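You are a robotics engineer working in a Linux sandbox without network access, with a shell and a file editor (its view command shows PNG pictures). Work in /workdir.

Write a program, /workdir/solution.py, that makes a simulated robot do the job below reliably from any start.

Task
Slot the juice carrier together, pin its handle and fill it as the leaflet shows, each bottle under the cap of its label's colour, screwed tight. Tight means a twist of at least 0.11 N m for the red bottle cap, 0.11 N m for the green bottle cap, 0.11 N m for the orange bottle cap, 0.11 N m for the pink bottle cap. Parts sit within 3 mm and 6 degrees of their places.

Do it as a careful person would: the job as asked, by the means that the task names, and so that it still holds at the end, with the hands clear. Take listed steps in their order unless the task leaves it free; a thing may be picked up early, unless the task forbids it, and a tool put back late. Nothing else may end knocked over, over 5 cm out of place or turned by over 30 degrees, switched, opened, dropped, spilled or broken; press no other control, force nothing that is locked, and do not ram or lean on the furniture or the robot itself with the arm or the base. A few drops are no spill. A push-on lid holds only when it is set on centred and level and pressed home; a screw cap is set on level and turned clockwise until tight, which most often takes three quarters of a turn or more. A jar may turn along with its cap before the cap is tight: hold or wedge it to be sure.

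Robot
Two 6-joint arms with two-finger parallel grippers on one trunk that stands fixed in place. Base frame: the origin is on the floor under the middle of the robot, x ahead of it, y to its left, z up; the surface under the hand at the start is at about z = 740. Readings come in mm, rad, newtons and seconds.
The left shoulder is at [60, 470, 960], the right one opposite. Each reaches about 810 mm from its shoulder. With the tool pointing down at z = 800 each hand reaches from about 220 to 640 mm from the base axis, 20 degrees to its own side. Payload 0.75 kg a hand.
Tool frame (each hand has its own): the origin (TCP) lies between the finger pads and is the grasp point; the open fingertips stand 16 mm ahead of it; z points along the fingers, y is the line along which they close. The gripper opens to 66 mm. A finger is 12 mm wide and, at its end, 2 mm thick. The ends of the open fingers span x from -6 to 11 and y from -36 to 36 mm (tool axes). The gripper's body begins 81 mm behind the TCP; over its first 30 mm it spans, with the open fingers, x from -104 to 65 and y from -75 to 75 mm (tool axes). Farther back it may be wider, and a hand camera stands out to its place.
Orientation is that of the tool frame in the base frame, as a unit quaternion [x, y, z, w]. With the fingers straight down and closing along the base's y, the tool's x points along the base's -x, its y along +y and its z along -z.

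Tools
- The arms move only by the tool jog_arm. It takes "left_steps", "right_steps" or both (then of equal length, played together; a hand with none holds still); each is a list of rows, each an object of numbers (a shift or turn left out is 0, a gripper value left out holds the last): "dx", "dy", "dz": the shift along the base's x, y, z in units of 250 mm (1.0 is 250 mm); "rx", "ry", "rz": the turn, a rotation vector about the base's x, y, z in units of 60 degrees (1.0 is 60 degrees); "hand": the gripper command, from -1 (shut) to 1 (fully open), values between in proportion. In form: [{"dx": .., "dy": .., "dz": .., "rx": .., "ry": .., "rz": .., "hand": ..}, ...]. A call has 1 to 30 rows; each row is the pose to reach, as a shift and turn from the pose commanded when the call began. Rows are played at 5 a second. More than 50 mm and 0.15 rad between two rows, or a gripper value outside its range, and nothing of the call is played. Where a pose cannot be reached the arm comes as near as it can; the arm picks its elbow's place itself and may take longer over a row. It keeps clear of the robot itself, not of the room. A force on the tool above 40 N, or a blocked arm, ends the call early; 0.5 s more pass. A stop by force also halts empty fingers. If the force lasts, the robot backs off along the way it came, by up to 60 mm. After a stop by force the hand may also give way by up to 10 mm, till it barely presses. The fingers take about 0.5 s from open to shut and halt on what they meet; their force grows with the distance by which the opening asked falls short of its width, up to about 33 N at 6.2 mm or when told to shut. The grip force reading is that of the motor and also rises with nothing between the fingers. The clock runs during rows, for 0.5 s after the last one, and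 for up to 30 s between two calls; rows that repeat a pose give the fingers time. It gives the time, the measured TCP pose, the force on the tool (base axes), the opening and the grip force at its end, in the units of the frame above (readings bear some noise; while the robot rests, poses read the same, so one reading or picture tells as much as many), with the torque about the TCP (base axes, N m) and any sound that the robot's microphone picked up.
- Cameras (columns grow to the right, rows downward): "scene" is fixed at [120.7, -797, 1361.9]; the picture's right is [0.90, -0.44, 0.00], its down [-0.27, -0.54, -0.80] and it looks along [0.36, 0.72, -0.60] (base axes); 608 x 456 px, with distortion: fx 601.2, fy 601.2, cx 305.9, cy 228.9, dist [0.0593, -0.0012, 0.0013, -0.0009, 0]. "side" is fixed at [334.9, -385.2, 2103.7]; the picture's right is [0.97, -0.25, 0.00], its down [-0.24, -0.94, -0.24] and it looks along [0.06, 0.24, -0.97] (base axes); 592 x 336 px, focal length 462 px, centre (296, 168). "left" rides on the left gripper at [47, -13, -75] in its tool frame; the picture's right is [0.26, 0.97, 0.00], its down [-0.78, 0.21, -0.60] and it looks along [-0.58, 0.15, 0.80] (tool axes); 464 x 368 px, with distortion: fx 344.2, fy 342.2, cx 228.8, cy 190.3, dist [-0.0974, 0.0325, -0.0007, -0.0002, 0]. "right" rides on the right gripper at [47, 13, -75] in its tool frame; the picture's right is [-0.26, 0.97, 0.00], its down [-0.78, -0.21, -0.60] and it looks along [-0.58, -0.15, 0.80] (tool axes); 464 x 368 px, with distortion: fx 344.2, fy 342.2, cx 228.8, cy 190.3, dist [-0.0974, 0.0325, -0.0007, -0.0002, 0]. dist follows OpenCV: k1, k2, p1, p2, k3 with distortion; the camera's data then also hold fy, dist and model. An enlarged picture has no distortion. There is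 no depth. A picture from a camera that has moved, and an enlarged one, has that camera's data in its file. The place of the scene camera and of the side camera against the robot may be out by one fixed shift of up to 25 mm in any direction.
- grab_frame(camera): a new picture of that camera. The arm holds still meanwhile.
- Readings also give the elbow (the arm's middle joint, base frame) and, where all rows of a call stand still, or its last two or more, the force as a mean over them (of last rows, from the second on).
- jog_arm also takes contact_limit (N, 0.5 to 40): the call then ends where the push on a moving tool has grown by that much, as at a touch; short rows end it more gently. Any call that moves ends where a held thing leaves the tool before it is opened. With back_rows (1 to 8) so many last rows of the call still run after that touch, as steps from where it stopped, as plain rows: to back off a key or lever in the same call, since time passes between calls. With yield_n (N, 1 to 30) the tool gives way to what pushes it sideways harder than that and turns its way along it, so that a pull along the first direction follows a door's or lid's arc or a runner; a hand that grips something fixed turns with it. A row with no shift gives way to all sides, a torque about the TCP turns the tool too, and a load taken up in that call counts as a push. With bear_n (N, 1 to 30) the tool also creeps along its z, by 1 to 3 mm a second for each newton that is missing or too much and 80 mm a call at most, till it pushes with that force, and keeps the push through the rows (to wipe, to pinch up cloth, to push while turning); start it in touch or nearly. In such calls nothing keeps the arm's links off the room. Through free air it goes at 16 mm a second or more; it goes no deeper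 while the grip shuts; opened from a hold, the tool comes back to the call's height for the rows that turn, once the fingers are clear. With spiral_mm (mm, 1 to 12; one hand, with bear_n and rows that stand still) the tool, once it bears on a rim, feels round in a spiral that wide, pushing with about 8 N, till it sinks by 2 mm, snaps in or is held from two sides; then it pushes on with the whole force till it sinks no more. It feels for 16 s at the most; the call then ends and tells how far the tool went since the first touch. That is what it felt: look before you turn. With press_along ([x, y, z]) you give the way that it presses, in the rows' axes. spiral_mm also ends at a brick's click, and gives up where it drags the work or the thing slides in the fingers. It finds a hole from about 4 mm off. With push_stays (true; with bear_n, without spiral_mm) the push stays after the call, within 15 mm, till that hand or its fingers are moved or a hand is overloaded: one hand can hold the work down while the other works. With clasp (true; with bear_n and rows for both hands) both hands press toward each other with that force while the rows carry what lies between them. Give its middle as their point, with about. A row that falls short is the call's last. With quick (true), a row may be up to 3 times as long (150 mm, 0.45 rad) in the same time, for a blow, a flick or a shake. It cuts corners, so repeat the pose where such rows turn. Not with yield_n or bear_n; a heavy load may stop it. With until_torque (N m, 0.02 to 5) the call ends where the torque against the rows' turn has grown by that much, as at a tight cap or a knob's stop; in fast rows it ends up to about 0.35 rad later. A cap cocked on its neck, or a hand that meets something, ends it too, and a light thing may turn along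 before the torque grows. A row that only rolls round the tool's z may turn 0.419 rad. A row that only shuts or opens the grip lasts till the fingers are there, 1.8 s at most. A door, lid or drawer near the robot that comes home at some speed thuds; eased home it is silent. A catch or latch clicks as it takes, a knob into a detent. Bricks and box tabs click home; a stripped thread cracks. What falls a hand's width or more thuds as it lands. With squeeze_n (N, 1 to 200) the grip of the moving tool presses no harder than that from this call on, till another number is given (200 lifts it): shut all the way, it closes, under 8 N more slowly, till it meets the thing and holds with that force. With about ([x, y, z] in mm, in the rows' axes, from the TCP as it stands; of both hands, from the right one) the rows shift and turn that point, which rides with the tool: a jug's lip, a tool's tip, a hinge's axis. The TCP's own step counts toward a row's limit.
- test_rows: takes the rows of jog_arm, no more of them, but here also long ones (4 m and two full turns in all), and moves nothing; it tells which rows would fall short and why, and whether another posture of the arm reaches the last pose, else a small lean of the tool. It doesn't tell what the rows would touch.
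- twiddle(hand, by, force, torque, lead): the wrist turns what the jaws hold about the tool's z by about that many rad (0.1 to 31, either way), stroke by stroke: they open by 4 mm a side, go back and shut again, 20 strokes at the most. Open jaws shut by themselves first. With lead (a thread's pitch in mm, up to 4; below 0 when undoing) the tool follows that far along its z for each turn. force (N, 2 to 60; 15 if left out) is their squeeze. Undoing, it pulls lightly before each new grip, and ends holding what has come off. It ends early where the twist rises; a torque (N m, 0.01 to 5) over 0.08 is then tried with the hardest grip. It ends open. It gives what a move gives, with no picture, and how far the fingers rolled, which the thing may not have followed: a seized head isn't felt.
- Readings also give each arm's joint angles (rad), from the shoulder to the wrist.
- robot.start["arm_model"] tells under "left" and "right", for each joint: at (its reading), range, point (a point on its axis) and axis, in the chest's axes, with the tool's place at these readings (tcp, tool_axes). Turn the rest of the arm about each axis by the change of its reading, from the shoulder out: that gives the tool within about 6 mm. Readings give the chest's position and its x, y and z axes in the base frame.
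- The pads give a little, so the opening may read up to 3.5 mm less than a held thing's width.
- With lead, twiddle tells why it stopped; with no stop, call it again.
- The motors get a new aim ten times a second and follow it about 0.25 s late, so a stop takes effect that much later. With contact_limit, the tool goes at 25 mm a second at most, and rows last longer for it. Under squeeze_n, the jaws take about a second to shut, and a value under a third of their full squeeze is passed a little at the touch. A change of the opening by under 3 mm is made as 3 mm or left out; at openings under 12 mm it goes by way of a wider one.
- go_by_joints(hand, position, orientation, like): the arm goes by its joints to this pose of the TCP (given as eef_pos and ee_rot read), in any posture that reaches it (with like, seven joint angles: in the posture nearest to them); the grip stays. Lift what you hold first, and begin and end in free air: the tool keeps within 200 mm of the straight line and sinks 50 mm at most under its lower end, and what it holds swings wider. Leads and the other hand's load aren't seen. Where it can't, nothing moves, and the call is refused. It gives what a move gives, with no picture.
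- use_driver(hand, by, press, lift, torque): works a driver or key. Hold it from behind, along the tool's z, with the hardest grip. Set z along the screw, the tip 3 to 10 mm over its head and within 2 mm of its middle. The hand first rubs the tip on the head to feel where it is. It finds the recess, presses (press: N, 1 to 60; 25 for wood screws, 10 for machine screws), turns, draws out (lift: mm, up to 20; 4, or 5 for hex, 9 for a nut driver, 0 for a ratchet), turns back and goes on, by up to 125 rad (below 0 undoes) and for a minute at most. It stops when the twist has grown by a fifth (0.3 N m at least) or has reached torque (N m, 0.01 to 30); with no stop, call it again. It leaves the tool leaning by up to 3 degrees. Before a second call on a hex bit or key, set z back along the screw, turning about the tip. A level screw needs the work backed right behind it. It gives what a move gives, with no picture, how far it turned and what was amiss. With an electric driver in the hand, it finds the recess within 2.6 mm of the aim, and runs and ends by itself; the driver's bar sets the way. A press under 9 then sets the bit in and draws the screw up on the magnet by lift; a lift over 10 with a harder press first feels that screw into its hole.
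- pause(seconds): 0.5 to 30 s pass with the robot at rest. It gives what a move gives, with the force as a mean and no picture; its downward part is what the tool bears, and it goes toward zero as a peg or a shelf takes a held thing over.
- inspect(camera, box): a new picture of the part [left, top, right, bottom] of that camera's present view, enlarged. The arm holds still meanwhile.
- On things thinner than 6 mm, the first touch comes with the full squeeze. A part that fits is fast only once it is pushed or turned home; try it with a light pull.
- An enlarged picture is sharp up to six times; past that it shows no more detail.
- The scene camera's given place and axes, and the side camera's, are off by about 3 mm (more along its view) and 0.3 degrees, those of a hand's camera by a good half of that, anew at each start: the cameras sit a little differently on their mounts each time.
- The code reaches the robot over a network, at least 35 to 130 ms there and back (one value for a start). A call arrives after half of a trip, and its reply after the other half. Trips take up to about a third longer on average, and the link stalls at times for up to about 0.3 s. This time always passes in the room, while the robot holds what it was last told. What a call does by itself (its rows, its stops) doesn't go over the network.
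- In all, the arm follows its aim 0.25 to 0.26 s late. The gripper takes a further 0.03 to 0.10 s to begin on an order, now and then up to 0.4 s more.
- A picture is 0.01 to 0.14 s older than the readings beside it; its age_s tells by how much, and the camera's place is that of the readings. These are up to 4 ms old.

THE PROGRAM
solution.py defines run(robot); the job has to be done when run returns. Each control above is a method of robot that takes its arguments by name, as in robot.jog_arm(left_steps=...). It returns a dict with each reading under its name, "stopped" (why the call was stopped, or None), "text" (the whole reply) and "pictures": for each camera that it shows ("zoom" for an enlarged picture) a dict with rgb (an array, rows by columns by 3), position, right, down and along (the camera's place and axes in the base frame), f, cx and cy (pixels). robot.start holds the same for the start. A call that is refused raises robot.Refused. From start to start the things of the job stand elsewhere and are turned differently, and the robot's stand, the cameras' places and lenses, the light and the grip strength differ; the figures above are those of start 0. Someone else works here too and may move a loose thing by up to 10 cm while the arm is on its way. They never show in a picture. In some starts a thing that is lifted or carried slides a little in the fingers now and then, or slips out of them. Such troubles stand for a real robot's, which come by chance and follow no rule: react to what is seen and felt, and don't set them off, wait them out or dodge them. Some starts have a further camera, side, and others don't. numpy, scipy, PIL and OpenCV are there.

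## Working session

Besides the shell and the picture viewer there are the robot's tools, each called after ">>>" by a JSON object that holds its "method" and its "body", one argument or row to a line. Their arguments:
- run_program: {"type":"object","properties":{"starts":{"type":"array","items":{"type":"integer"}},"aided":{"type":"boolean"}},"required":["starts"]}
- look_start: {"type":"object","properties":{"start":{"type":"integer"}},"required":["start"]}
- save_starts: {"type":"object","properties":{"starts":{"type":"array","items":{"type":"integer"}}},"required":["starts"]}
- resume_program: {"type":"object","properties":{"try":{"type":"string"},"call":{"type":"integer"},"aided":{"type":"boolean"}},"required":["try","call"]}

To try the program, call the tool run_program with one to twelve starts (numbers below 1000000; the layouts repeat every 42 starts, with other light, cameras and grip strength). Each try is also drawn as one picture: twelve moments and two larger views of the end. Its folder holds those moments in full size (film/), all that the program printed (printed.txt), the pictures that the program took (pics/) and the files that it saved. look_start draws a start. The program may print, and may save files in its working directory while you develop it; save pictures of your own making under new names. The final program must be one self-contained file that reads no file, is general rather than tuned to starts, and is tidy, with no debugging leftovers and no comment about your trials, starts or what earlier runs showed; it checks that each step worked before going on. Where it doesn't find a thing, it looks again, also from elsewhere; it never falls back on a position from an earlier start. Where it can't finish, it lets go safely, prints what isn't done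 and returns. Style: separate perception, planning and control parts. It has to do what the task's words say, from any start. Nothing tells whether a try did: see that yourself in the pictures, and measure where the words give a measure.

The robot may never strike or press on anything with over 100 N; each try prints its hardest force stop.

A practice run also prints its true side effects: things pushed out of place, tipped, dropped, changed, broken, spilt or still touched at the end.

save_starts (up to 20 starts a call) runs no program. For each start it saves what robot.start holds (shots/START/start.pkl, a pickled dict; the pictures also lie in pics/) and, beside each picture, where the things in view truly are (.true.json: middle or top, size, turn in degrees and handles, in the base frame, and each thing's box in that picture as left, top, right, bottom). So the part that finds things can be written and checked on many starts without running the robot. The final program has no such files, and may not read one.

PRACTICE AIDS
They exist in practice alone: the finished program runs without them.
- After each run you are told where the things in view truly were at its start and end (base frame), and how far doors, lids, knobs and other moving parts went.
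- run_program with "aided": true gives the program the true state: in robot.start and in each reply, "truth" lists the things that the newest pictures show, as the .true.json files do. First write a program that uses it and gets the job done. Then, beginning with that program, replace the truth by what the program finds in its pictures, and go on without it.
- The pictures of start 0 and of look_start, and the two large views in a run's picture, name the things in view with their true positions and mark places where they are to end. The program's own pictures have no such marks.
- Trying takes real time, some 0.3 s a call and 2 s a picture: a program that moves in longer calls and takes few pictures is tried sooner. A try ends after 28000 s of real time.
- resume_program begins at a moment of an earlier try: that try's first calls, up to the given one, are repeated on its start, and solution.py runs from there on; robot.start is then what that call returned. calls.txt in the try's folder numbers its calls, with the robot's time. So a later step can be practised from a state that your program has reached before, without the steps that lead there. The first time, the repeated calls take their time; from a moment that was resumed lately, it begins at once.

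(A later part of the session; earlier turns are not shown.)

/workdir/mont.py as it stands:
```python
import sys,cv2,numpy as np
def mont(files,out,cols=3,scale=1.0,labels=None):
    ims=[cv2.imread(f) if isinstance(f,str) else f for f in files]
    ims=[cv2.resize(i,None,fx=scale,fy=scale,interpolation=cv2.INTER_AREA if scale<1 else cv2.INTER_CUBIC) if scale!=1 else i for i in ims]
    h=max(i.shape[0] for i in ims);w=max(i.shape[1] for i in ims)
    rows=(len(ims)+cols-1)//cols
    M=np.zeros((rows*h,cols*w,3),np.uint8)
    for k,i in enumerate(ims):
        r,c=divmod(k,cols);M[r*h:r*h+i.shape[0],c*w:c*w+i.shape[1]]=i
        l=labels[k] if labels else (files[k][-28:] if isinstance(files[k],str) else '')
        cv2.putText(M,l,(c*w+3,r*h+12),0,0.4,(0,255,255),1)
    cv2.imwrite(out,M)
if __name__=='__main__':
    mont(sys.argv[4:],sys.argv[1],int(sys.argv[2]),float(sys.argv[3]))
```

View /workdir/v/a.png

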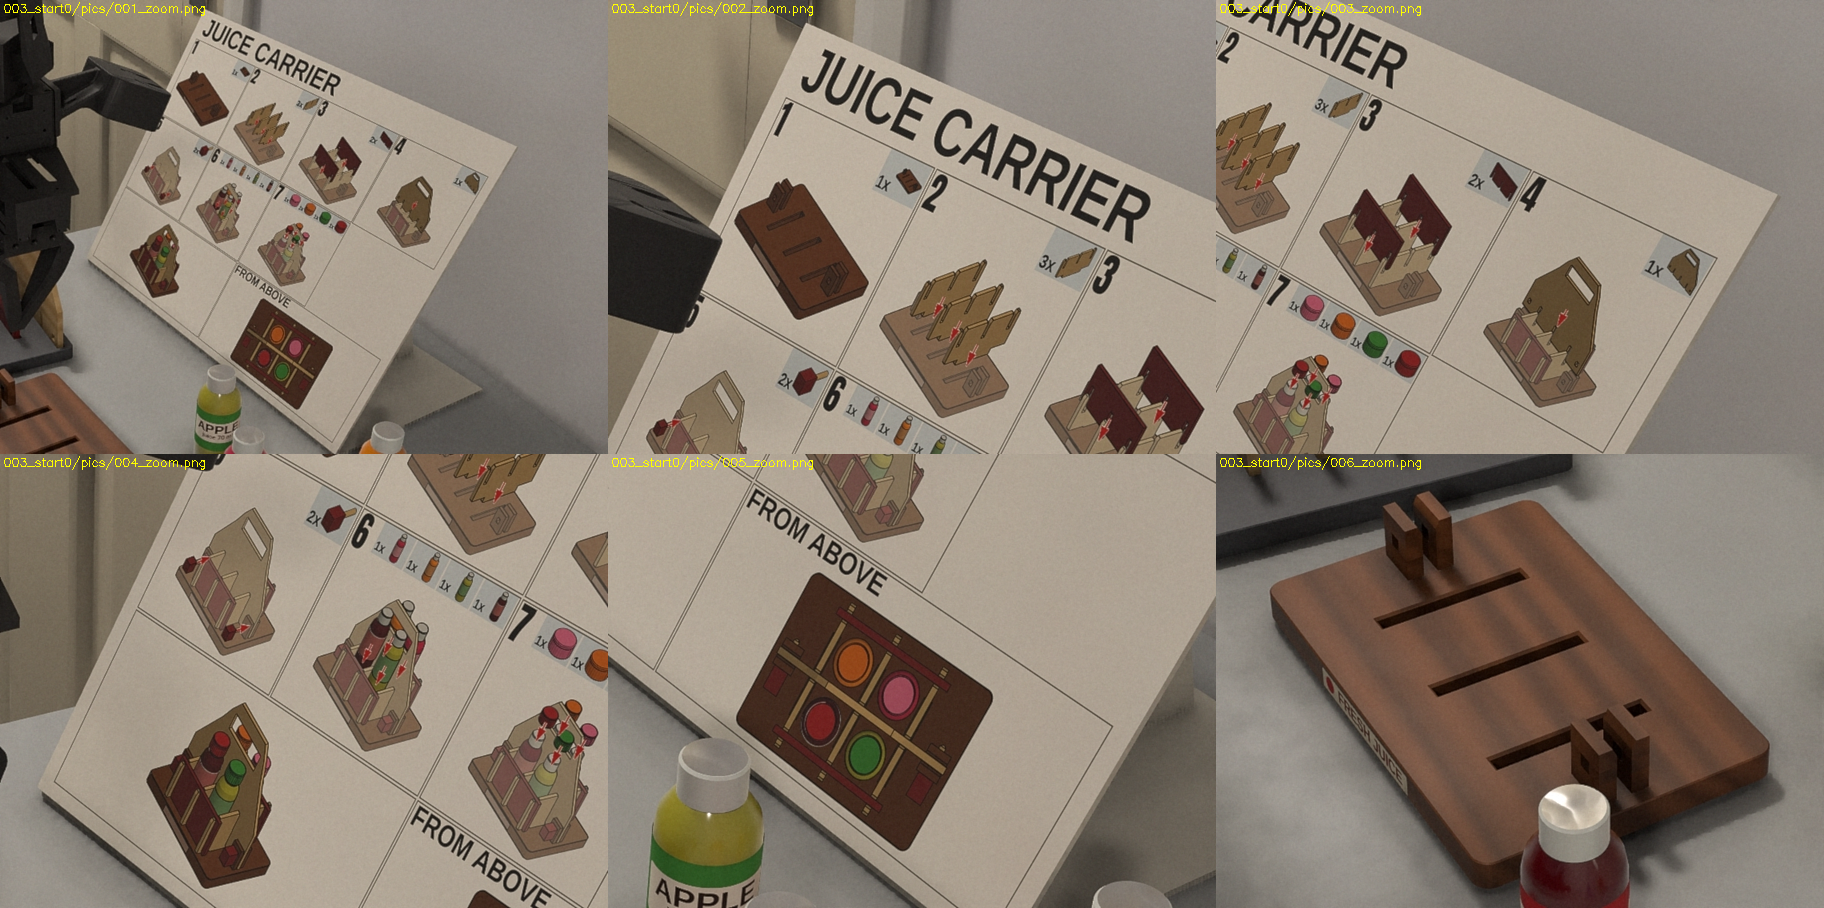

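View /workdir/v/b.png

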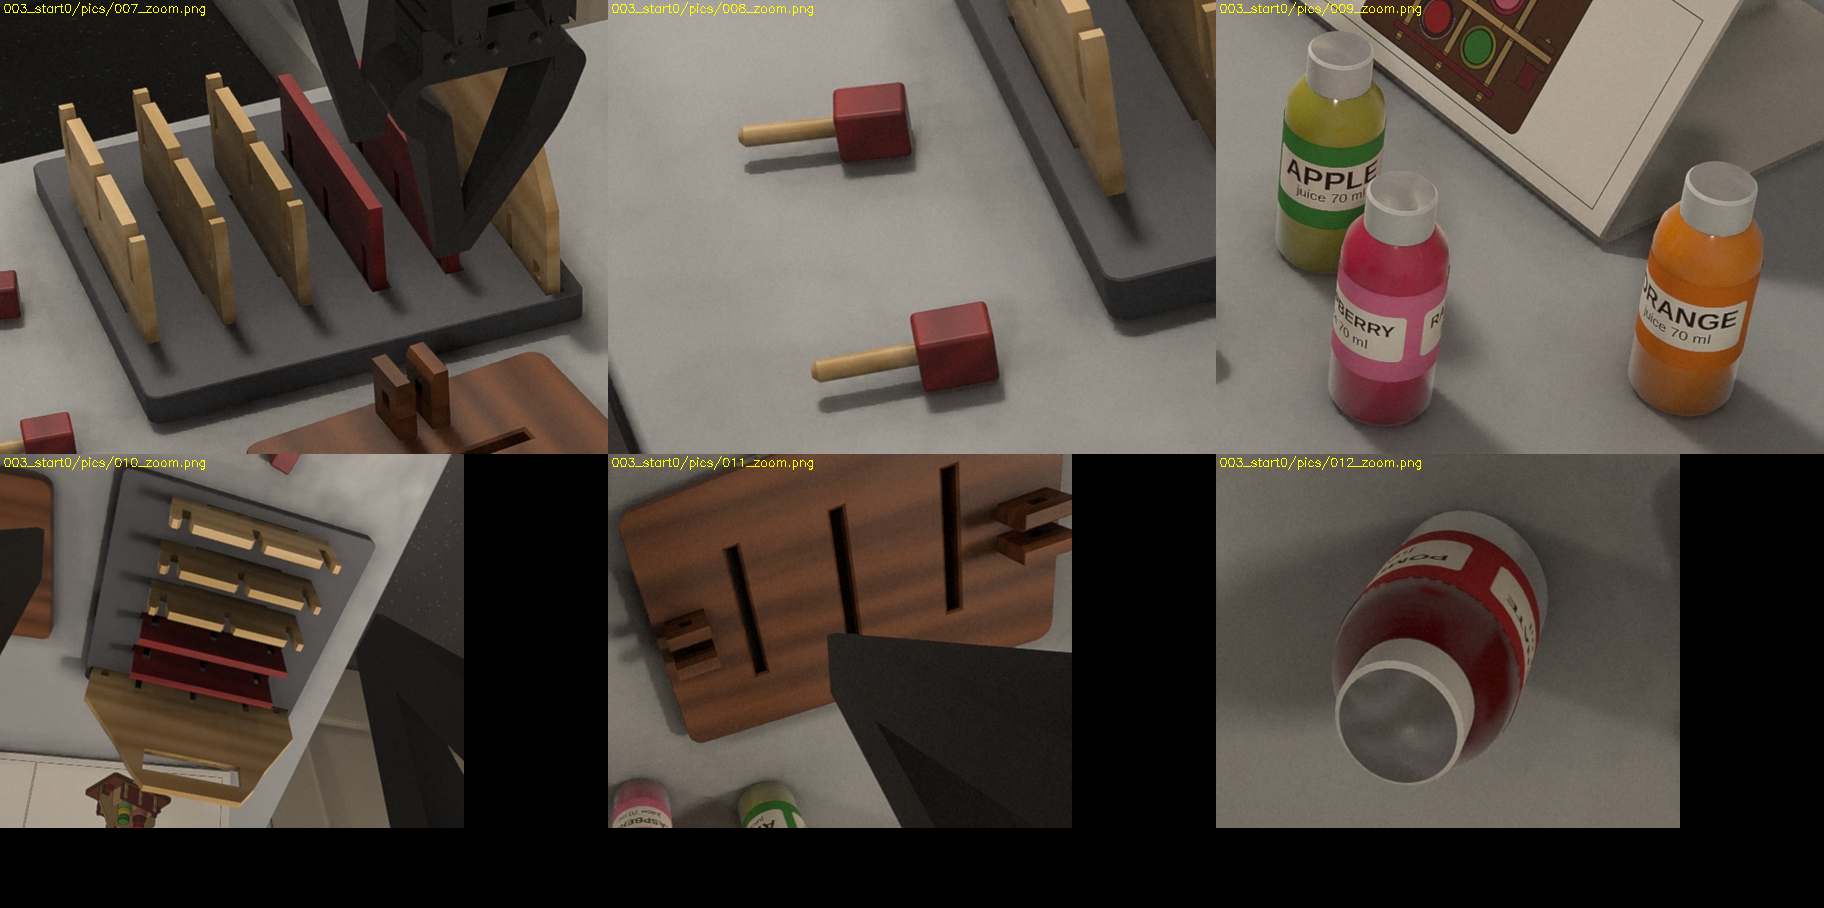

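```bash
cd /workdir; python3 mont.py v/a.png 4 0.8 shots/{9,10,11,12,13,14,15,16,17,18,19,20,21,22,23,24}/pics/000_scene.png; python3 - <<'E'
import pickle,numpy as np
for s in (0,1,5,15,28,31):
    st=pickle.load(open(f'shots/{s}/start.pkl','rb'))
    m=st['arm_model']['left']; P=np.array(m['point'])
    print(s,st['chest position'],P[1],np.linalg.norm(P[3]-P[1]),np.linalg.norm(P[5]-P[3]),np.linalg.norm(P[5]-m['tcp']),list(st['pictures']))
    from scipy.spatial.transform import Rotation as R
    for h in('left','right'):
        p=st['pictures'][h];Rt=R.from_quat(st[h+'_ee_rot']).as_matrix()
        print('  ',h,(Rt.T@(p['position']-st[h+'_eef_pos'])).round(1),(Rt.T@p['right']).round(3),(Rt.T@p['along']).round(3),p['f'],p['cx'],p['cy'],p.get('dist'))
E
cat > solution.py <<'E'
import time
def run(robot):
    t=time.time()
    r=robot.jog_arm(left_steps=[{'dx':0.1},{'dx':0.2},{'dx':0.2,'dz':-0.1}])
    print(time.time()-t,r['text'],list(r.keys()),list(r['pictures'].keys()),type(r['pictures']))
    t=time.time()
    r=robot.jog_arm(left_steps=[{'dx':0.0}])
    print(time.time()-t,r['text'],list(r['pictures'].keys()))
    t=time.time()
    r=robot.pause(seconds=1)
    print(time.time()-t,r['text'])
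    t=time.time()
    r=robot.grab_frame(camera='left')
    print(time.time()-t,r['text'],list(r.keys()))
    t=time.time()
    r=robot.test_rows(left_steps=[{'dx':1.2,'dy':-0.5}])
    print(time.time()-t,r['text'],list(r.keys()))
    t=time.time()
    r=robot.go_by_joints(hand='left',position=[350,200,950],orientation=[0.707,0.707,0,0])
    print(time.time()-t,r['text'],list(r.keys()))
    for k in range(10):
        r=robot.jog_arm(left_steps=[{'dx':0.004}]); print(r['time_s'],r['left_eef_pos'],r['left_ee_rot'],r['left_ft_force'],r['left_joint angles'])
    for k in range(10):
        r=robot.jog_arm(left_steps=[{'dx':-0.004}]); print(r['time_s'],r['left_eef_pos'],r['left_ee_rot'],r['left_ft_force'],r['left_joint angles'])
    for k in range(10):
        r=robot.jog_arm(left_steps=[{'dz':0.004}]); print(r['time_s'],r['left_eef_pos'],r['left_ee_rot'],r['left_ft_force'],r['left_joint angles'])
    for k in range(10):
        r=robot.jog_arm(left_steps=[{'dz':-0.004}]); print(r['time_s'],r['left_eef_pos'],r['left_ee_rot'],r['left_ft_force'],r['left_joint angles'])
    print(time.time()-t)
E
```

```text
0 [0.1, -0.1, 959.9] [ 60. 470.   0.] 305.8577120165519 299.9748156095775 199.72315839681687 ['scene', 'right', 'left', 'side']
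   left [ 47.1 -12.1 -76.6] [ 0.256  0.967 -0.001] [-0.576  0.154  0.803] 344.2 228.8 190.3 [-0.0974  0.0325 -0.0007 -0.0002  0.    ]
   right [ 48.3  12.8 -76.6] [-0.257  0.966 -0.   ] [-0.576 -0.153  0.803] 344.2 228.8 190.3 [-0.0974  0.0325 -0.0007 -0.0002  0.    ]
1 [-0.1, 0.1, 959.9] [ 60. 470.   0.] 305.89261187547504 299.9847496123761 199.72548660599128 ['scene', 'right', 'left', 'side']
   left [ 47.7 -12.2 -76.6] [ 0.257  0.966 -0.   ] [-0.576  0.153  0.803] 344.2 228.8 190.3 [-0.0974  0.0325 -0.0007 -0.0002  0.    ]
   right [ 48.   11.3 -76.5] [-0.256  0.967 -0.   ] [-0.577 -0.152  0.803] 344.2 228.8 190.3 [-0.0974  0.0325 -0.0007 -0.0002  0.    ]
5 [-0.0, -0.2, 960.1] [ 60. 470.   0.] 305.8176253913433 299.9758323598753 199.81964367899366 ['scene', 'right', 'left', 'side']
   left [ 46.8 -12.5 -77. ] [0.256 0.967 0.   ] [-0.576  0.153  0.803] 344.2 228.8 190.3 [-0.0974  0.0325 -0.0007 -0.0002  0.    ]
   right [ 46.2  13.4 -76.7] [-0.257  0.966  0.001] [-0.576 -0.153  0.803] 344.2 228.8 190.3 [-0.0974  0.0325 -0.0007 -0.0002  0.    ]
15 [-0.1, -0.1, 959.9] [ 60. 470.   0.] 305.88594279567667 300.01658287501374 199.73174509826924 ['scene', 'right', 'left', 'side']
   left [ 47.1 -12.6 -76.4] [ 0.256  0.967 -0.001] [-0.577  0.153  0.802] 344.2 228.8 190.3 [-0.0974  0.0325 -0.0007 -0.0002  0.    ]
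   right [ 47.8  11.9 -76.3] [-0.258  0.966  0.001] [-0.576 -0.154  0.803] 344.2 228.8 190.3 [-0.0974  0.0325 -0.0007 -0.0002  0.    ]
28 [-0.1, 0.1, 959.9] [ 60. 470.   0.] 305.839843709089 300.00869987385363 199.83383096963337 ['scene', 'right', 'left', 'side']
   left [ 47.1 -12.4 -76. ] [ 0.256  0.967 -0.003] [-0.575  0.155  0.803] 344.2 228.8 190.3 [-0.0974  0.0325 -0.0007 -0.0002  0.    ]
   right [ 46.5  13.4 -76.4] [-0.256  0.967 -0.001] [-0.576 -0.152  0.804] 344.2 228.8 190.3 [-0.0974  0.0325 -0.0007 -0.0002  0.    ]
31 [-0.2, 0.0, 960.1] [ 60. 470.   0.] 305.7893065494606 300.0532952660244 199.73036824679417 ['scene', 'right', 'left', 'side']
   left [ 47.  -12.6 -77.1] [ 0.257  0.966 -0.   ] [-0.576  0.154  0.803] 344.2 228.8 190.3 [-0.0974  0.0325 -0.0007 -0.0002  0.    ]
   right [ 45.7  13.5 -76.4] [-0.254  0.967 -0.001] [-0.578 -0.151  0.802] 344.2 228.8 190.3 [-0.0974  0.0325 -0.0007 -0.0002  0.    ]
```

>>> {"method": "run_program", "body": {
  "starts": [0]
}}

```text
start 0: the program ran to its end; ended at 36 s after 46 calls; force stops 0; side effects: none; picture: runs/004_start0/film.png
truly, at the start (base frame, mm): carrier floor middle [427.0, -112.0, 762.0], turned -86.0 degrees; cross board middle [348.0, 137.0, 775.0], turned -93.0 degrees; cross board middle [382.0, 135.0, 775.0], turned -93.0 degrees; cross board middle [416.0, 134.0, 775.0], turned -93.0 degrees; side board middle [450.0, 132.0, 770.0], turned -93.0 degrees; side board middle [484.0, 130.0, 770.0], turned -93.0 degrees; handle board middle [518.0, 129.0, 814.0], turned -93.0 degrees; locking pin middle [284.0, 150.0, 748.0], turned 75.0 degrees; locking pin middle [274.0, 37.0, 748.0], turned 81.0 degrees; pomegranate juice bottle middle [376.0, -278.0,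 788.0], turned -139.0 degrees; apple juice bottle middle [569.0, -172.0, 788.0], turned -121.0 degrees; orange juice bottle middle [645.0, -298.0, 788.0], turned 25.0 degrees; raspberry juice bottle middle [543.0, -253.0, 788.0], turned -7.0 degrees; red bottle cap middle [309.0, -254.0, 747.0], turned 153.0 degrees; green bottle cap middle [612.0, -416.0, 747.0], turned 26.0 degrees; orange bottle cap middle [253.0, -120.0, 747.0], turned 63.0 degrees
truly, at the end (base frame, mm): carrier floor middle [427.0, -112.0, 762.0], turned -86.0 degrees; cross board middle [348.0, 137.0, 775.0], turned -93.0 degrees; cross board middle [382.0, 135.0, 775.0], turned -93.0 degrees; cross board middle [416.0, 134.0, 775.0], turned -93.0 degrees; side board middle [450.0, 132.0, 770.0], turned -93.0 degrees; side board middle [484.0, 130.0, 770.0], turned -93.0 degrees; handle board middle [518.0, 129.0, 814.0], turned -93.0 degrees; locking pin middle [284.0, 150.0, 748.0], turned 75.0 degrees; locking pin middle [274.0, 37.0, 748.0], turned 81.0 degrees; pomegranate juice bottle middle [376.0, -278.0, 788.0], turned -139.0 degrees; apple juice bottle middle [569.0, -172.0, 788.0], turned -121.0 degrees; orange juice bottle middle [645.0, -298.0, 788.0], turned 25.0 degrees; raspberry juice bottle middle [543.0, -253.0, 788.0], turned -7.0 degrees; red bottle cap middle [309.0, -254.0, 747.0], turned 153.0 degrees; green bottle cap middle [612.0, -416.0, 747.0], turned 26.0 degrees; orange bottle cap middle [253.0, -120.0, 747.0], turned 63.0 degrees
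 0.0, 1.712, -0.002, 1.255, -0.822]
21.6 [350.1, 201.5, 939.4] [0.706, 0.708, 0.0, -0.016] [9.7, -8.0, -0.7] [0.749, 0.206, 0.0, 1.714, -0.002, 1.255, -0.82]
22.4 [349.5, 201.2, 940.2] [0.706, 0.708, 0.0, -0.015] [6.9, -5.5, -2.9] [0.749, 0.204, 0.0, 1.714, -0.002, 1.255, -0.82]
23.1 [348.9, 201.7, 940.4] [0.706, 0.708, 0.0, -0.017] [3.1, -3.2, -4.5] [0.749, 0.202, 0.0, 1.714, -0.002, 1.258, -0.82]
23.9 [348.9, 201.7, 940.5] [0.706, 0.708, 0.001, -0.017] [3.3, -3.8, -3.7] [0.749, 0.202, 0.0, 1.714, -0.002, 1.258, -0.82]
24.7 [348.2, 202.4, 941.6] [0.706, 0.708, 0.0, -0.019] [1.0, -0.8, -7.1] [0.749, 0.201, 0.0, 1.714, -0.002, 1.264, -0.82]
25.4 [348.2, 202.4, 942.1] [0.706, 0.708, 0.0, -0.017] [3.4, -2.8, -6.0] [0.749, 0.199, 0.0, 1.712, -0.002, 1.265, -0.82]
26.2 [347.9, 202.9, 942.9] [0.706, 0.708, 0.0, -0.019] [2.8, -1.7, -5.9] [0.749, 0.197, 0.0, 1.712, -0.002, 1.269, -0.82]
26.9 [347.6, 203.2, 943.7] [0.706, 0.708, 0.0, -0.019] [2.3, -1.7, -5.6] [0.749, 0.195, 0.0, 1.712, -0.002, 1.271, -0.82]
27.7 [347.6, 202.8, 944.7] [0.706, 0.708, 0.0, -0.019] [1.2, -1.0, -5.2] [0.749, 0.195, 0.0, 1.709, -0.002, 1.274, -0.82]
28.5 [348.0, 202.7, 945.8] [0.706, 0.708, 0.0, -0.019] [0.5, -1.1, -6.2] [0.749, 0.195, 0.0, 1.705, -0.002, 1.278, -0.82]
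29.2 [348.1, 202.7, 946.2] [0.706, 0.708, 0.0, -0.019] [4.2, -5.1, -2.3] [0.749, 0.195, 0.0, 1.705, -0.002, 1.279, -0.82]
30.0 [348.0, 202.6, 946.1] [0.706, 0.708, 0.0, -0.019] [6.4, -4.9, -1.5] [0.749, 0.194, 0.0, 1.705, -0.002, 1.279, -0.82]
30.8 [348.4, 202.2, 946.1] [0.706, 0.708, 0.001, -0.017] [6.0, -6.0, -1.4] [0.749, 0.194, 0.0, 1.705, -0.002, 1.276, -0.82]
31.5 [348.6, 202.1, 946.4] [0.706, 0.708, 0.0, -0.015] [5.1, -4.2, -0.1] [0.749, 0.194, 0.0, 1.705, -0.002, 1.274, -0.82]
32.3 [348.9, 201.8, 946.4] [0.706, 0.708, 0.001, -0.014] [4.6, -3.4, -0.2] [0.749, 0.194, 0.0, 1.707, -0.002, 1.271, -0.82]
33.0 [349.5, 201.4, 946.3] [0.706, 0.708, 0.0, -0.012] [4.5, -3.6, 0.6] [0.749, 0.194, 0.0, 1.707, -0.002, 1.267, -0.82]
33.8 [349.8, 201.2, 946.2] [0.706, 0.708, 0.001, -0.012] [5.0, -3.0, 1.6] [0.749, 0.194, 0.0, 1.707, -0.002, 1.265, -0.82]
34.6 [349.6, 201.3, 945.4] [0.706, 0.708, 0.0, -0.011] [1.9, -1.8, 1.5] [0.749, 0.194, 0.0, 1.709, -0.002, 1.262, -0.82]
35.3 [350.1, 200.8, 945.3] [0.706, 0.708, 0.001, -0.009] [3.7, -2.5, 3.0] [0.749, 0.194, 0.0, 1.71, -0.002, 1.257, -0.82]
36.1 [350.0, 200.9, 944.9] [0.706, 0.708, 0.001, -0.009] [3.8, -3.3, 2.3] [0.749, 0.194, 0.0, 1.712, -0.002, 1.257, -0.82]
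17.08414363861084
```

View /workdir/v/a.png

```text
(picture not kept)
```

```bash
cd /workdir; cut -c1-900 runs/004_start0/printed.txt | head -120; ls runs/004_start0/pics | head -20; head -12 runs/004_start0/calls.txt
```

```text
0.5428736209869385 time_s: 1.2
left_eef_pos: [328.3, 76.7, 1037.3]
left_ee_rot: [0.0, 1.0, 0.006, -0.003]
left_ft_force: [3.0, -4.3, 4.3]
left_moment: [0.14, 0.17, 0.04]
left_gripper_width: 66.1
left_gripper_force: 0.2
left_joint angles: [0.974, 0.435, 0.0, 1.037, -0.002, 1.684, 0.972]
left_elbow: [162.1, 321.0, 1207.2]
right_eef_pos: [359.5, -211.9, 998.4]
right_ee_rot: [-0.002, 1.0, -0.005, -0.005]
right_ft_force: [-1.6, -2.2, -1.1]
right_moment: [0.09, -0.03, -0.02]
right_gripper_width: 66.1
right_gripper_force: 0.0
right_joint angles: [0.712, 0.145, 0.0, 1.593, 0.0, 1.417, 0.707]
right_elbow: [137.8, -402.8, 1248.3]
left joints allow a turn about the tool's z of: [4.014, -2.094]
chest position: [0.1, -0.1, 959.9]
chest axes: [[1.0, 0.0, 0.0], [0.0, 1.0, 0.0], [0.0, 0.0, 1.0]] ['stopped', 'text', 'time_s', 'left_eef_pos', 'left_ee_rot', 'left_ft_force', 'left_moment', 'left_gripper_width', 'left_gripper_force', 'left_joint angles', 'left_elbow', 'right_eef_pos', 'right_ee_rot', 'right_ft_force', 'right_moment', 'right_gripper_width', 'right_gripper_force', 'right_joint angles', 'right_elbow', "left joints allow a turn about the tool's z of", 'chest position', 'chest axes', 'pictures'] [] <class 'dict'>
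0.33161091804504395 time_s: 1.9
left_eef_pos: [328.4, 76.7, 1035.5]
left_ee_rot: [0.0, 1.0, 0.007, -0.004]
left_ft_force: [3.1, -6.1, 4.7]
left_mean force: [3.65, -5.64, 4.58]
left_moment: [0.17, 0.21, 0.02]
left_gripper_width: 66.1
left_gripper_force: 0.0
left_joint angles: [0.974, 0.435, 0.0, 1.04, -0.002, 1.681, 0.972]
left_elbow: [162.1, 321.0, 1207.2]
right_eef_pos: [359.5, -211.9, 998.4]
right_ee_rot: [-0.002, 1.0, -0.005, -0.005]
right_ft_force: [-2.4, -1.2, -1.5]
right_mean force: [-2.65, -1.73, -1.58]
right_moment: [0.14, -0.02, -0.03]
right_gripper_width: 66.1
right_gripper_force: 0.0
right_joint angles: [0.712, 0.145, 0.0, 1.593, 0.0, 1.417, 0.707]
right_elbow: [137.8, -402.8, 1248.3]
left joints allow a turn about the tool's z of: [4.014, -2.094]
chest position: [0.1, -0.1, 959.9]
chest axes: [[1.0, 0.0, 0.0], [0.0, 1.0, 0.0], [0.0, 0.0, 1.0]] []
0.6032590866088867 time_s: 3.5
left_eef_pos: [328.4, 76.8, 1035.3]
left_ee_rot: [0.0, 1.0, 0.007, -0.004]
left_ft_force: [3.3, -4.0, 3.1]
left_mean force: [3.37, -4.85, 4.07]
left_moment: [0.18, 0.17, 0.0]
left_gripper_width: 66.1
left_gripper_force: 0.0
left_joint angles: [0.974, 0.435, 0.0, 1.042, -0.002, 1.681, 0.972]
left_elbow: [162.1, 321.0, 1207.2]
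right_eef_pos: [359.6, -211.9, 998.5]
right_ee_rot: [-0.002, 1.0, -0.005, -0.005]
right_ft_force: [-1.9, -2.5, -0.8]
right_mean force: [-1.9, -1.69, -1.22]
right_moment: [0.08, -0.04, -0.03]
right_gripper_width: 66.1
right_gripper_force: 0.0
right_joint angles: [0.712, 0.145, 0.0, 1.593, 0.0, 1.417, 0.707]
right_elbow: [137.8, -402.8, 1248.3]
chest position: [0.1, -0.1, 959.9]
chest axes: [[1.0, 0.0, 0.0], [0.0, 1.0, 0.0], [0.0, 0.0, 1.0]]
0.3738679885864258 taken ['stopped', 'text', 'taken', 'pictures']
0.09560942649841309 left hand would fall short: row 1 (row 1: the arm is stretched; short by 255.0 mm and 0.0 rad; no clear posture reaches the last pose from here) ['stopped', 'text', 'left hand would fall short', 'pictures']
0.9237139225006104 time_s: 5.7
left_eef_pos: [348.4, 200.0, 938.4]
left_ee_rot: [0.706, 0.708, 0.0, -0.017]
left_ft_force: [9.2, -8.3, 0.0]
left_moment: [0.14, 0.2, 0.01]
left_gripper_width: 66.1
left_gripper_force: 0.1
left_joint angles: [0.754, 0.208, 0.0, 1.714, -0.002, 1.253, -0.815]
left_elbow: [148.0, 388.1, 1241.1]
right_eef_pos: [359.6, -211.8, 998.6]
right_ee_rot: [-0.002, 1.0, -0.005, -0.005]
right_ft_force: [-3.0, -0.8, -1.4]
right_moment: [0.08, -0.02, -0.01]
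right_gripper_width: 66.1
right_gripper_force: 0.1
right_joint angles: [0.712, 0.147, 0.0, 1.592, -0.002, 1.419, 0.709]
right_elbow: [137.8, -402.8, 1248.3]
chest position: [0.1, -0.1, 959.9]
chest axes: [[1.0, 0.0, 0.0], [0.0, 1.0, 0.0], [0.0, 0.0, 1.0]] ['stopped', 'text', 'time_s', 'left_eef_pos', 'left_ee_rot', 'left_ft_force', 'left_moment', 'left_gripper_width', 'left_gripper_force', 'left_joint angles', 'left_elbow', 'right_eef_pos', 'right_ee_rot', 'right_ft_force', 'right_moment', 'right_gripper_width', 'right_gripper_force', 'right_joint angles', 'right_elbow', 'chest position', 'chest axes', 'pictures']
6.4 [348.5, 200.3, 939.3] [0.706, 0.708, 0.0, -0.016] [7.5, -7.6, -0.8] [0.752, 0.206, 0.0, 1.714, -0.002, 1.253, -0.817]
7.2 [349.1, 201.0, 939.2] [0.706, 0.708, 0.0, -0.016] [4.9, -5.1, -1.6] [0.75, 0.206, 0.0, 1.716, -0.002, 1.253, -0.819]
7.9 [350.1, 201.8, 939.2] [0.706, 0.708, 0.0, -0.016] [1.0, -1.8, -3.4] [0.747, 0.204, 0.0, 1.714, -0.002, 1.253, -0.822]
8.7 [350.6, 201.7, 939.9] [0.706, 0.708, 0.0, -0.015] [-2.8, 1.9, -3.0] [0.747, 0.204, 0.0, 1.712, -0.002, 1.253, -0.824]
9.5 [350.7, 201.7, 940.0] [0.706, 0.708, 0.0, -0.015] [0.3, 0.0, -2.8] [0.747, 0.204, 0.0, 1.712, -0.002, 1.253, -0.824]
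10.2 [352.0, 202.0, 941.1] [0.706, 0.708, 0.0, -0.013] [-3.5, 2.8, -2.3] [0.744, 0.204, 0.0, 1.71, -0.002, 1.253, -0.827]
11.0 [352.9, 201.5, 941.6] [0.707, 0.707, 0.0, -0.012] [-4.7, 3.8, -4.0] [0.742, 0.204, 0.0, 1.707, -0.002, 1.253, -0.827]
11.7 [353.5, 201.4, 942.4] [0.707, 0.707, 0.001, -0.011] [-5.2, 4.4, -2.8] [0.742, 0.204, 0.0, 1.705, -0.002, 1.253, -0.829]
12.5 [355.8, 201.4, 943.7] [0.707, 0.707, 0.0, -0.009] [-7.3, 6.2, -1.7] [0.738, 0.206, 0.0, 1.698, -0.002, 1.255, -0.833]
13.3 [356.5, 200.8, 944.3] [0.707, 0.707, 0.0, -0.009] [-7.5, 6.1, -1.4] [0.738, 0.208, 0.0, 1.693, -0.002, 1.258, -0.833]
14.0 [356.6, 200.7, 944.4] [0.707, 0.707, 0.0, -0.009] [-7.3, 5.7, -1.6] [0.738, 0.208, 0.0, 1.693, -0.002, 1.258, -0.833]
14.8 [356.6, 200.7, 944.4] [0.707, 0.707, 0.0, -0.009] [-3.6, 2.7, 0.1] [0.738, 0.208, 0.0, 1.693, -0.002, 1.258, -0.833]
15.5 [356.6, 200.7, 944.4] [0.707, 0.707, 0.0, -0.009] [-1.7, 0.8, -1.5] [0.738, 0.208, 0.0, 1.693, -0.002, 1.258, -0.833]
16.3 [356.2, 201.1, 943.9] [0.707, 0.707, 0.001, -0.009] [4.5, -4.8, 1.6] [0.738, 0.208, 0.0, 1.695, -0.002, 1.258, -0.833]
17.1 [354.8, 201.0, 942.8] [0.707, 0.707, 0.0, -0.011] [5.7, -4.9, 1.4] [0.74, 0.208, 0.0, 1.698, -0.002, 1.258, -0.829]
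17.8 [353.2, 201.4, 942.0] [0.706, 0.708, 0.001, -0.013] [6.1, -5.7, 1.5] [0.742, 0.208, 0.0, 1.702, -0.002, 1.258, -0.827]
18.6 [353.1, 201.4, 941.9] [0.706, 0.708, 0.001, -0.013] [6.0, -5.2, 1.3] [0.742, 0.208, 0.0, 1.703, -0.002, 1.258, -0.827]
19.3 [351.8, 201.2, 941.0] [0.706, 0.708, 0.0, -0.015] [6.9, -6.5, 0.5] [0.744, 0.208, 0.0, 1.707, -0.002, 1.258, -0.826]
20.1 [351.5, 200.9, 941.0] [0.706, 0.708, 0.0, -0.015] [8.0, -6.9, -0.3] [0.745, 0.208, 0.0, 1.707, -0.002, 1.258, -0.824]
20.9 [350.5, 201.6, 939.5] [0.706, 0.708, 0.0, -0.016] [8.3, -7.6, -0.3] [0.747, 0.206, 0.0, 1.712, -0.002, 1.255, -0.822]
21.6 [350.1, 201.5, 939.4] [0.706, 0.708, 0.0, -0.016] [9.7, -8.0, -0.7] [0.749, 0.206, 0.0, 1.714, -0.002, 1.255, -0.82]
22.4 [349.5, 201.2, 940.2] [0.706, 0.708, 0.0, -0.015] [6.9, -5.5, -2.9] [0.749, 0.204, 0.0, 1.714, -0.002, 1.255, -0.82]
23.1 [348.9, 201.7, 940.4] [0.706, 0.708, 0.0, -0.017] [3.1, -3.2, -4.5] [0.749, 0.202, 0.0, 1.714, -0.002, 1.258, -0.82]
23.9 [348.9, 201.7, 940.5] [0.706, 0.708, 0.001, -0.017] [3.3, -3.8, -3.7] [0.749, 0.202, 0.0, 1.714, -0.002, 1.258, -0.82]
24.7 [348.2, 202.4, 941.6] [0.706, 0.708, 0.0, -0.019] [1.0, -0.8, -7.1] [0.749, 0.201, 0.0, 1.714, -0.002, 1.264, -0.82]
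25.4 [348.2, 202.4, 942.1] [0.706, 0.708, 0.0, -0.017] [3.4, -2.8, -6.0] [0.749, 0.199, 0.0, 1.712, -0.002, 1.265, -0.82]
26.2 [347.9, 202.9, 942.9] [0.706, 0.708, 0.0, -0.019] [2.8, -1.7, -5.9] [0.749, 0.197, 0.0, 1.712, -0.002, 1.269, -0.82]
26.9 [347.6, 203.2, 943.7] [0.706, 0.708, 0.0, -0.019] [2.3, -1.7, -5.6] [0.749, 0.195, 0.0, 1.712, -0.002, 1.271, -0.82]
27.7 [347.6, 202.8, 944.7] [0.706, 0.708, 0.0, -0.019] [1.2, -1.0, -5.2] [0.749, 0.195, 0.0, 1.709, -0.002, 1.274, -0.82]
28.5 [348.0, 202.7, 945.8] [0.706, 0.708, 0.0, -0.019] [0.5, -1.1, -6.2] [0.749, 0.195, 0.0, 1.705, -0.002, 1.278, -0.82]
29.2 [348.1, 202.7, 946.2] [0.706, 0.708, 0.0, -0.019] [4.2, -5.1, -2.3] [0.749, 0.195, 0.0, 1.705, -0.002, 1.279, -0.82]
30.0 [348.0, 202.6, 946.1] [0.706, 0.708, 0.0, -0.019] [6.4, -4.9, -1.5] [0.749, 0.194, 0.0, 1.705, -0.002, 1.279, -0.82]
30.8 [348.4, 202.2, 946.1] [0.706, 0.708, 0.001, -0.017] [6.0, -6.0, -1.4] [0.749, 0.194, 0.0, 1.705, -0.002, 1.276, -0.82]
31.5 [348.6, 202.1, 946.4] [0.706, 0.708, 0.0, -0.015] [5.1, -4.2, -0.1] [0.749, 0.194, 0.0, 1.705, -0.002, 1.274, -0.82]
32.3 [348.9, 201.8, 946.4] [0.706, 0.708, 0.001, -0.014] [4.6, -3.4, -0.2] [0.749, 0.194, 0.0, 1.707, -0.002, 1.271, -0.82]
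33.0 [349.5, 201.4, 946.3] [0.706, 0.708, 0.0, -0.012] [4.5, -3.6, 0.6] [0.749, 0.194, 0.0, 1.707, -0.002, 1.267, -0.82]
000_left.json
000_left.png
000_right.json
000_right.png
000_scene.json
000_scene.png
000_side.json
000_side.png
004_left.json
004_left.png
1 1.2 s jog_arm
2 1.9 s jog_arm
3 3.5 s pause
4 3.5 s grab_frame
5 3.6 s test_rows
6 5.7 s go_by_joints
7 6.4 s jog_arm
8 7.2 s jog_arm
9 7.9 s jog_arm
10 8.7 s jog_arm
11 9.5 s jog_arm
12 10.2 s jog_arm
```

```bash
cd /workdir; python3 - <<'E'
import pickle,numpy as np,cv2
from scipy.spatial.transform import Rotation as R
ims=[];lab=[]
for h in('left','right'):
  P=[]
  for s in range(32):
    st=pickle.load(open(f'shots/{s}/start.pkl','rb'))
    p=st['pictures'][h];Rt=R.from_quat(st[h+'_ee_rot']).as_matrix()
    P.append(np.r_[Rt.T@(p['position']-st[h+'_eef_pos']),Rt.T@p['right'],Rt.T@p['along']])
    if h=='right' and s<12:
        ims.append(p['rgb'][:,:,::-1].copy());lab.append(str(P[-1][:3].round(1)))
  P=np.array(P);print(h,P.mean(0).round(4),P.std(0).round(4))
from mont import mont
for i in ims:
    cv2.drawMarker(i,(122,145),(0,0,255),0,14);cv2.drawMarker(i,(339,91),(0,0,255),0,14)
mont(ims,'v/a.png',4,1,lab)
E
```

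```text
left [ 4.70261e+01 -1.24778e+01 -7.65899e+01  2.56500e-01  9.66500e-01
 -7.00000e-04 -5.76200e-01  1.53500e-01  8.02800e-01] [3.039e-01 2.677e-01 2.464e-01 9.000e-04 2.000e-04 1.000e-03 9.000e-04
 9.000e-04 7.000e-04]
right [ 46.9931  12.7452 -76.5185  -0.2563   0.9666  -0.      -0.5763  -0.1528
   0.8028] [9.459e-01 9.372e-01 2.107e-01 1.100e-03 3.000e-04 1.000e-03 9.000e-04
 1.000e-03 6.000e-04]
```

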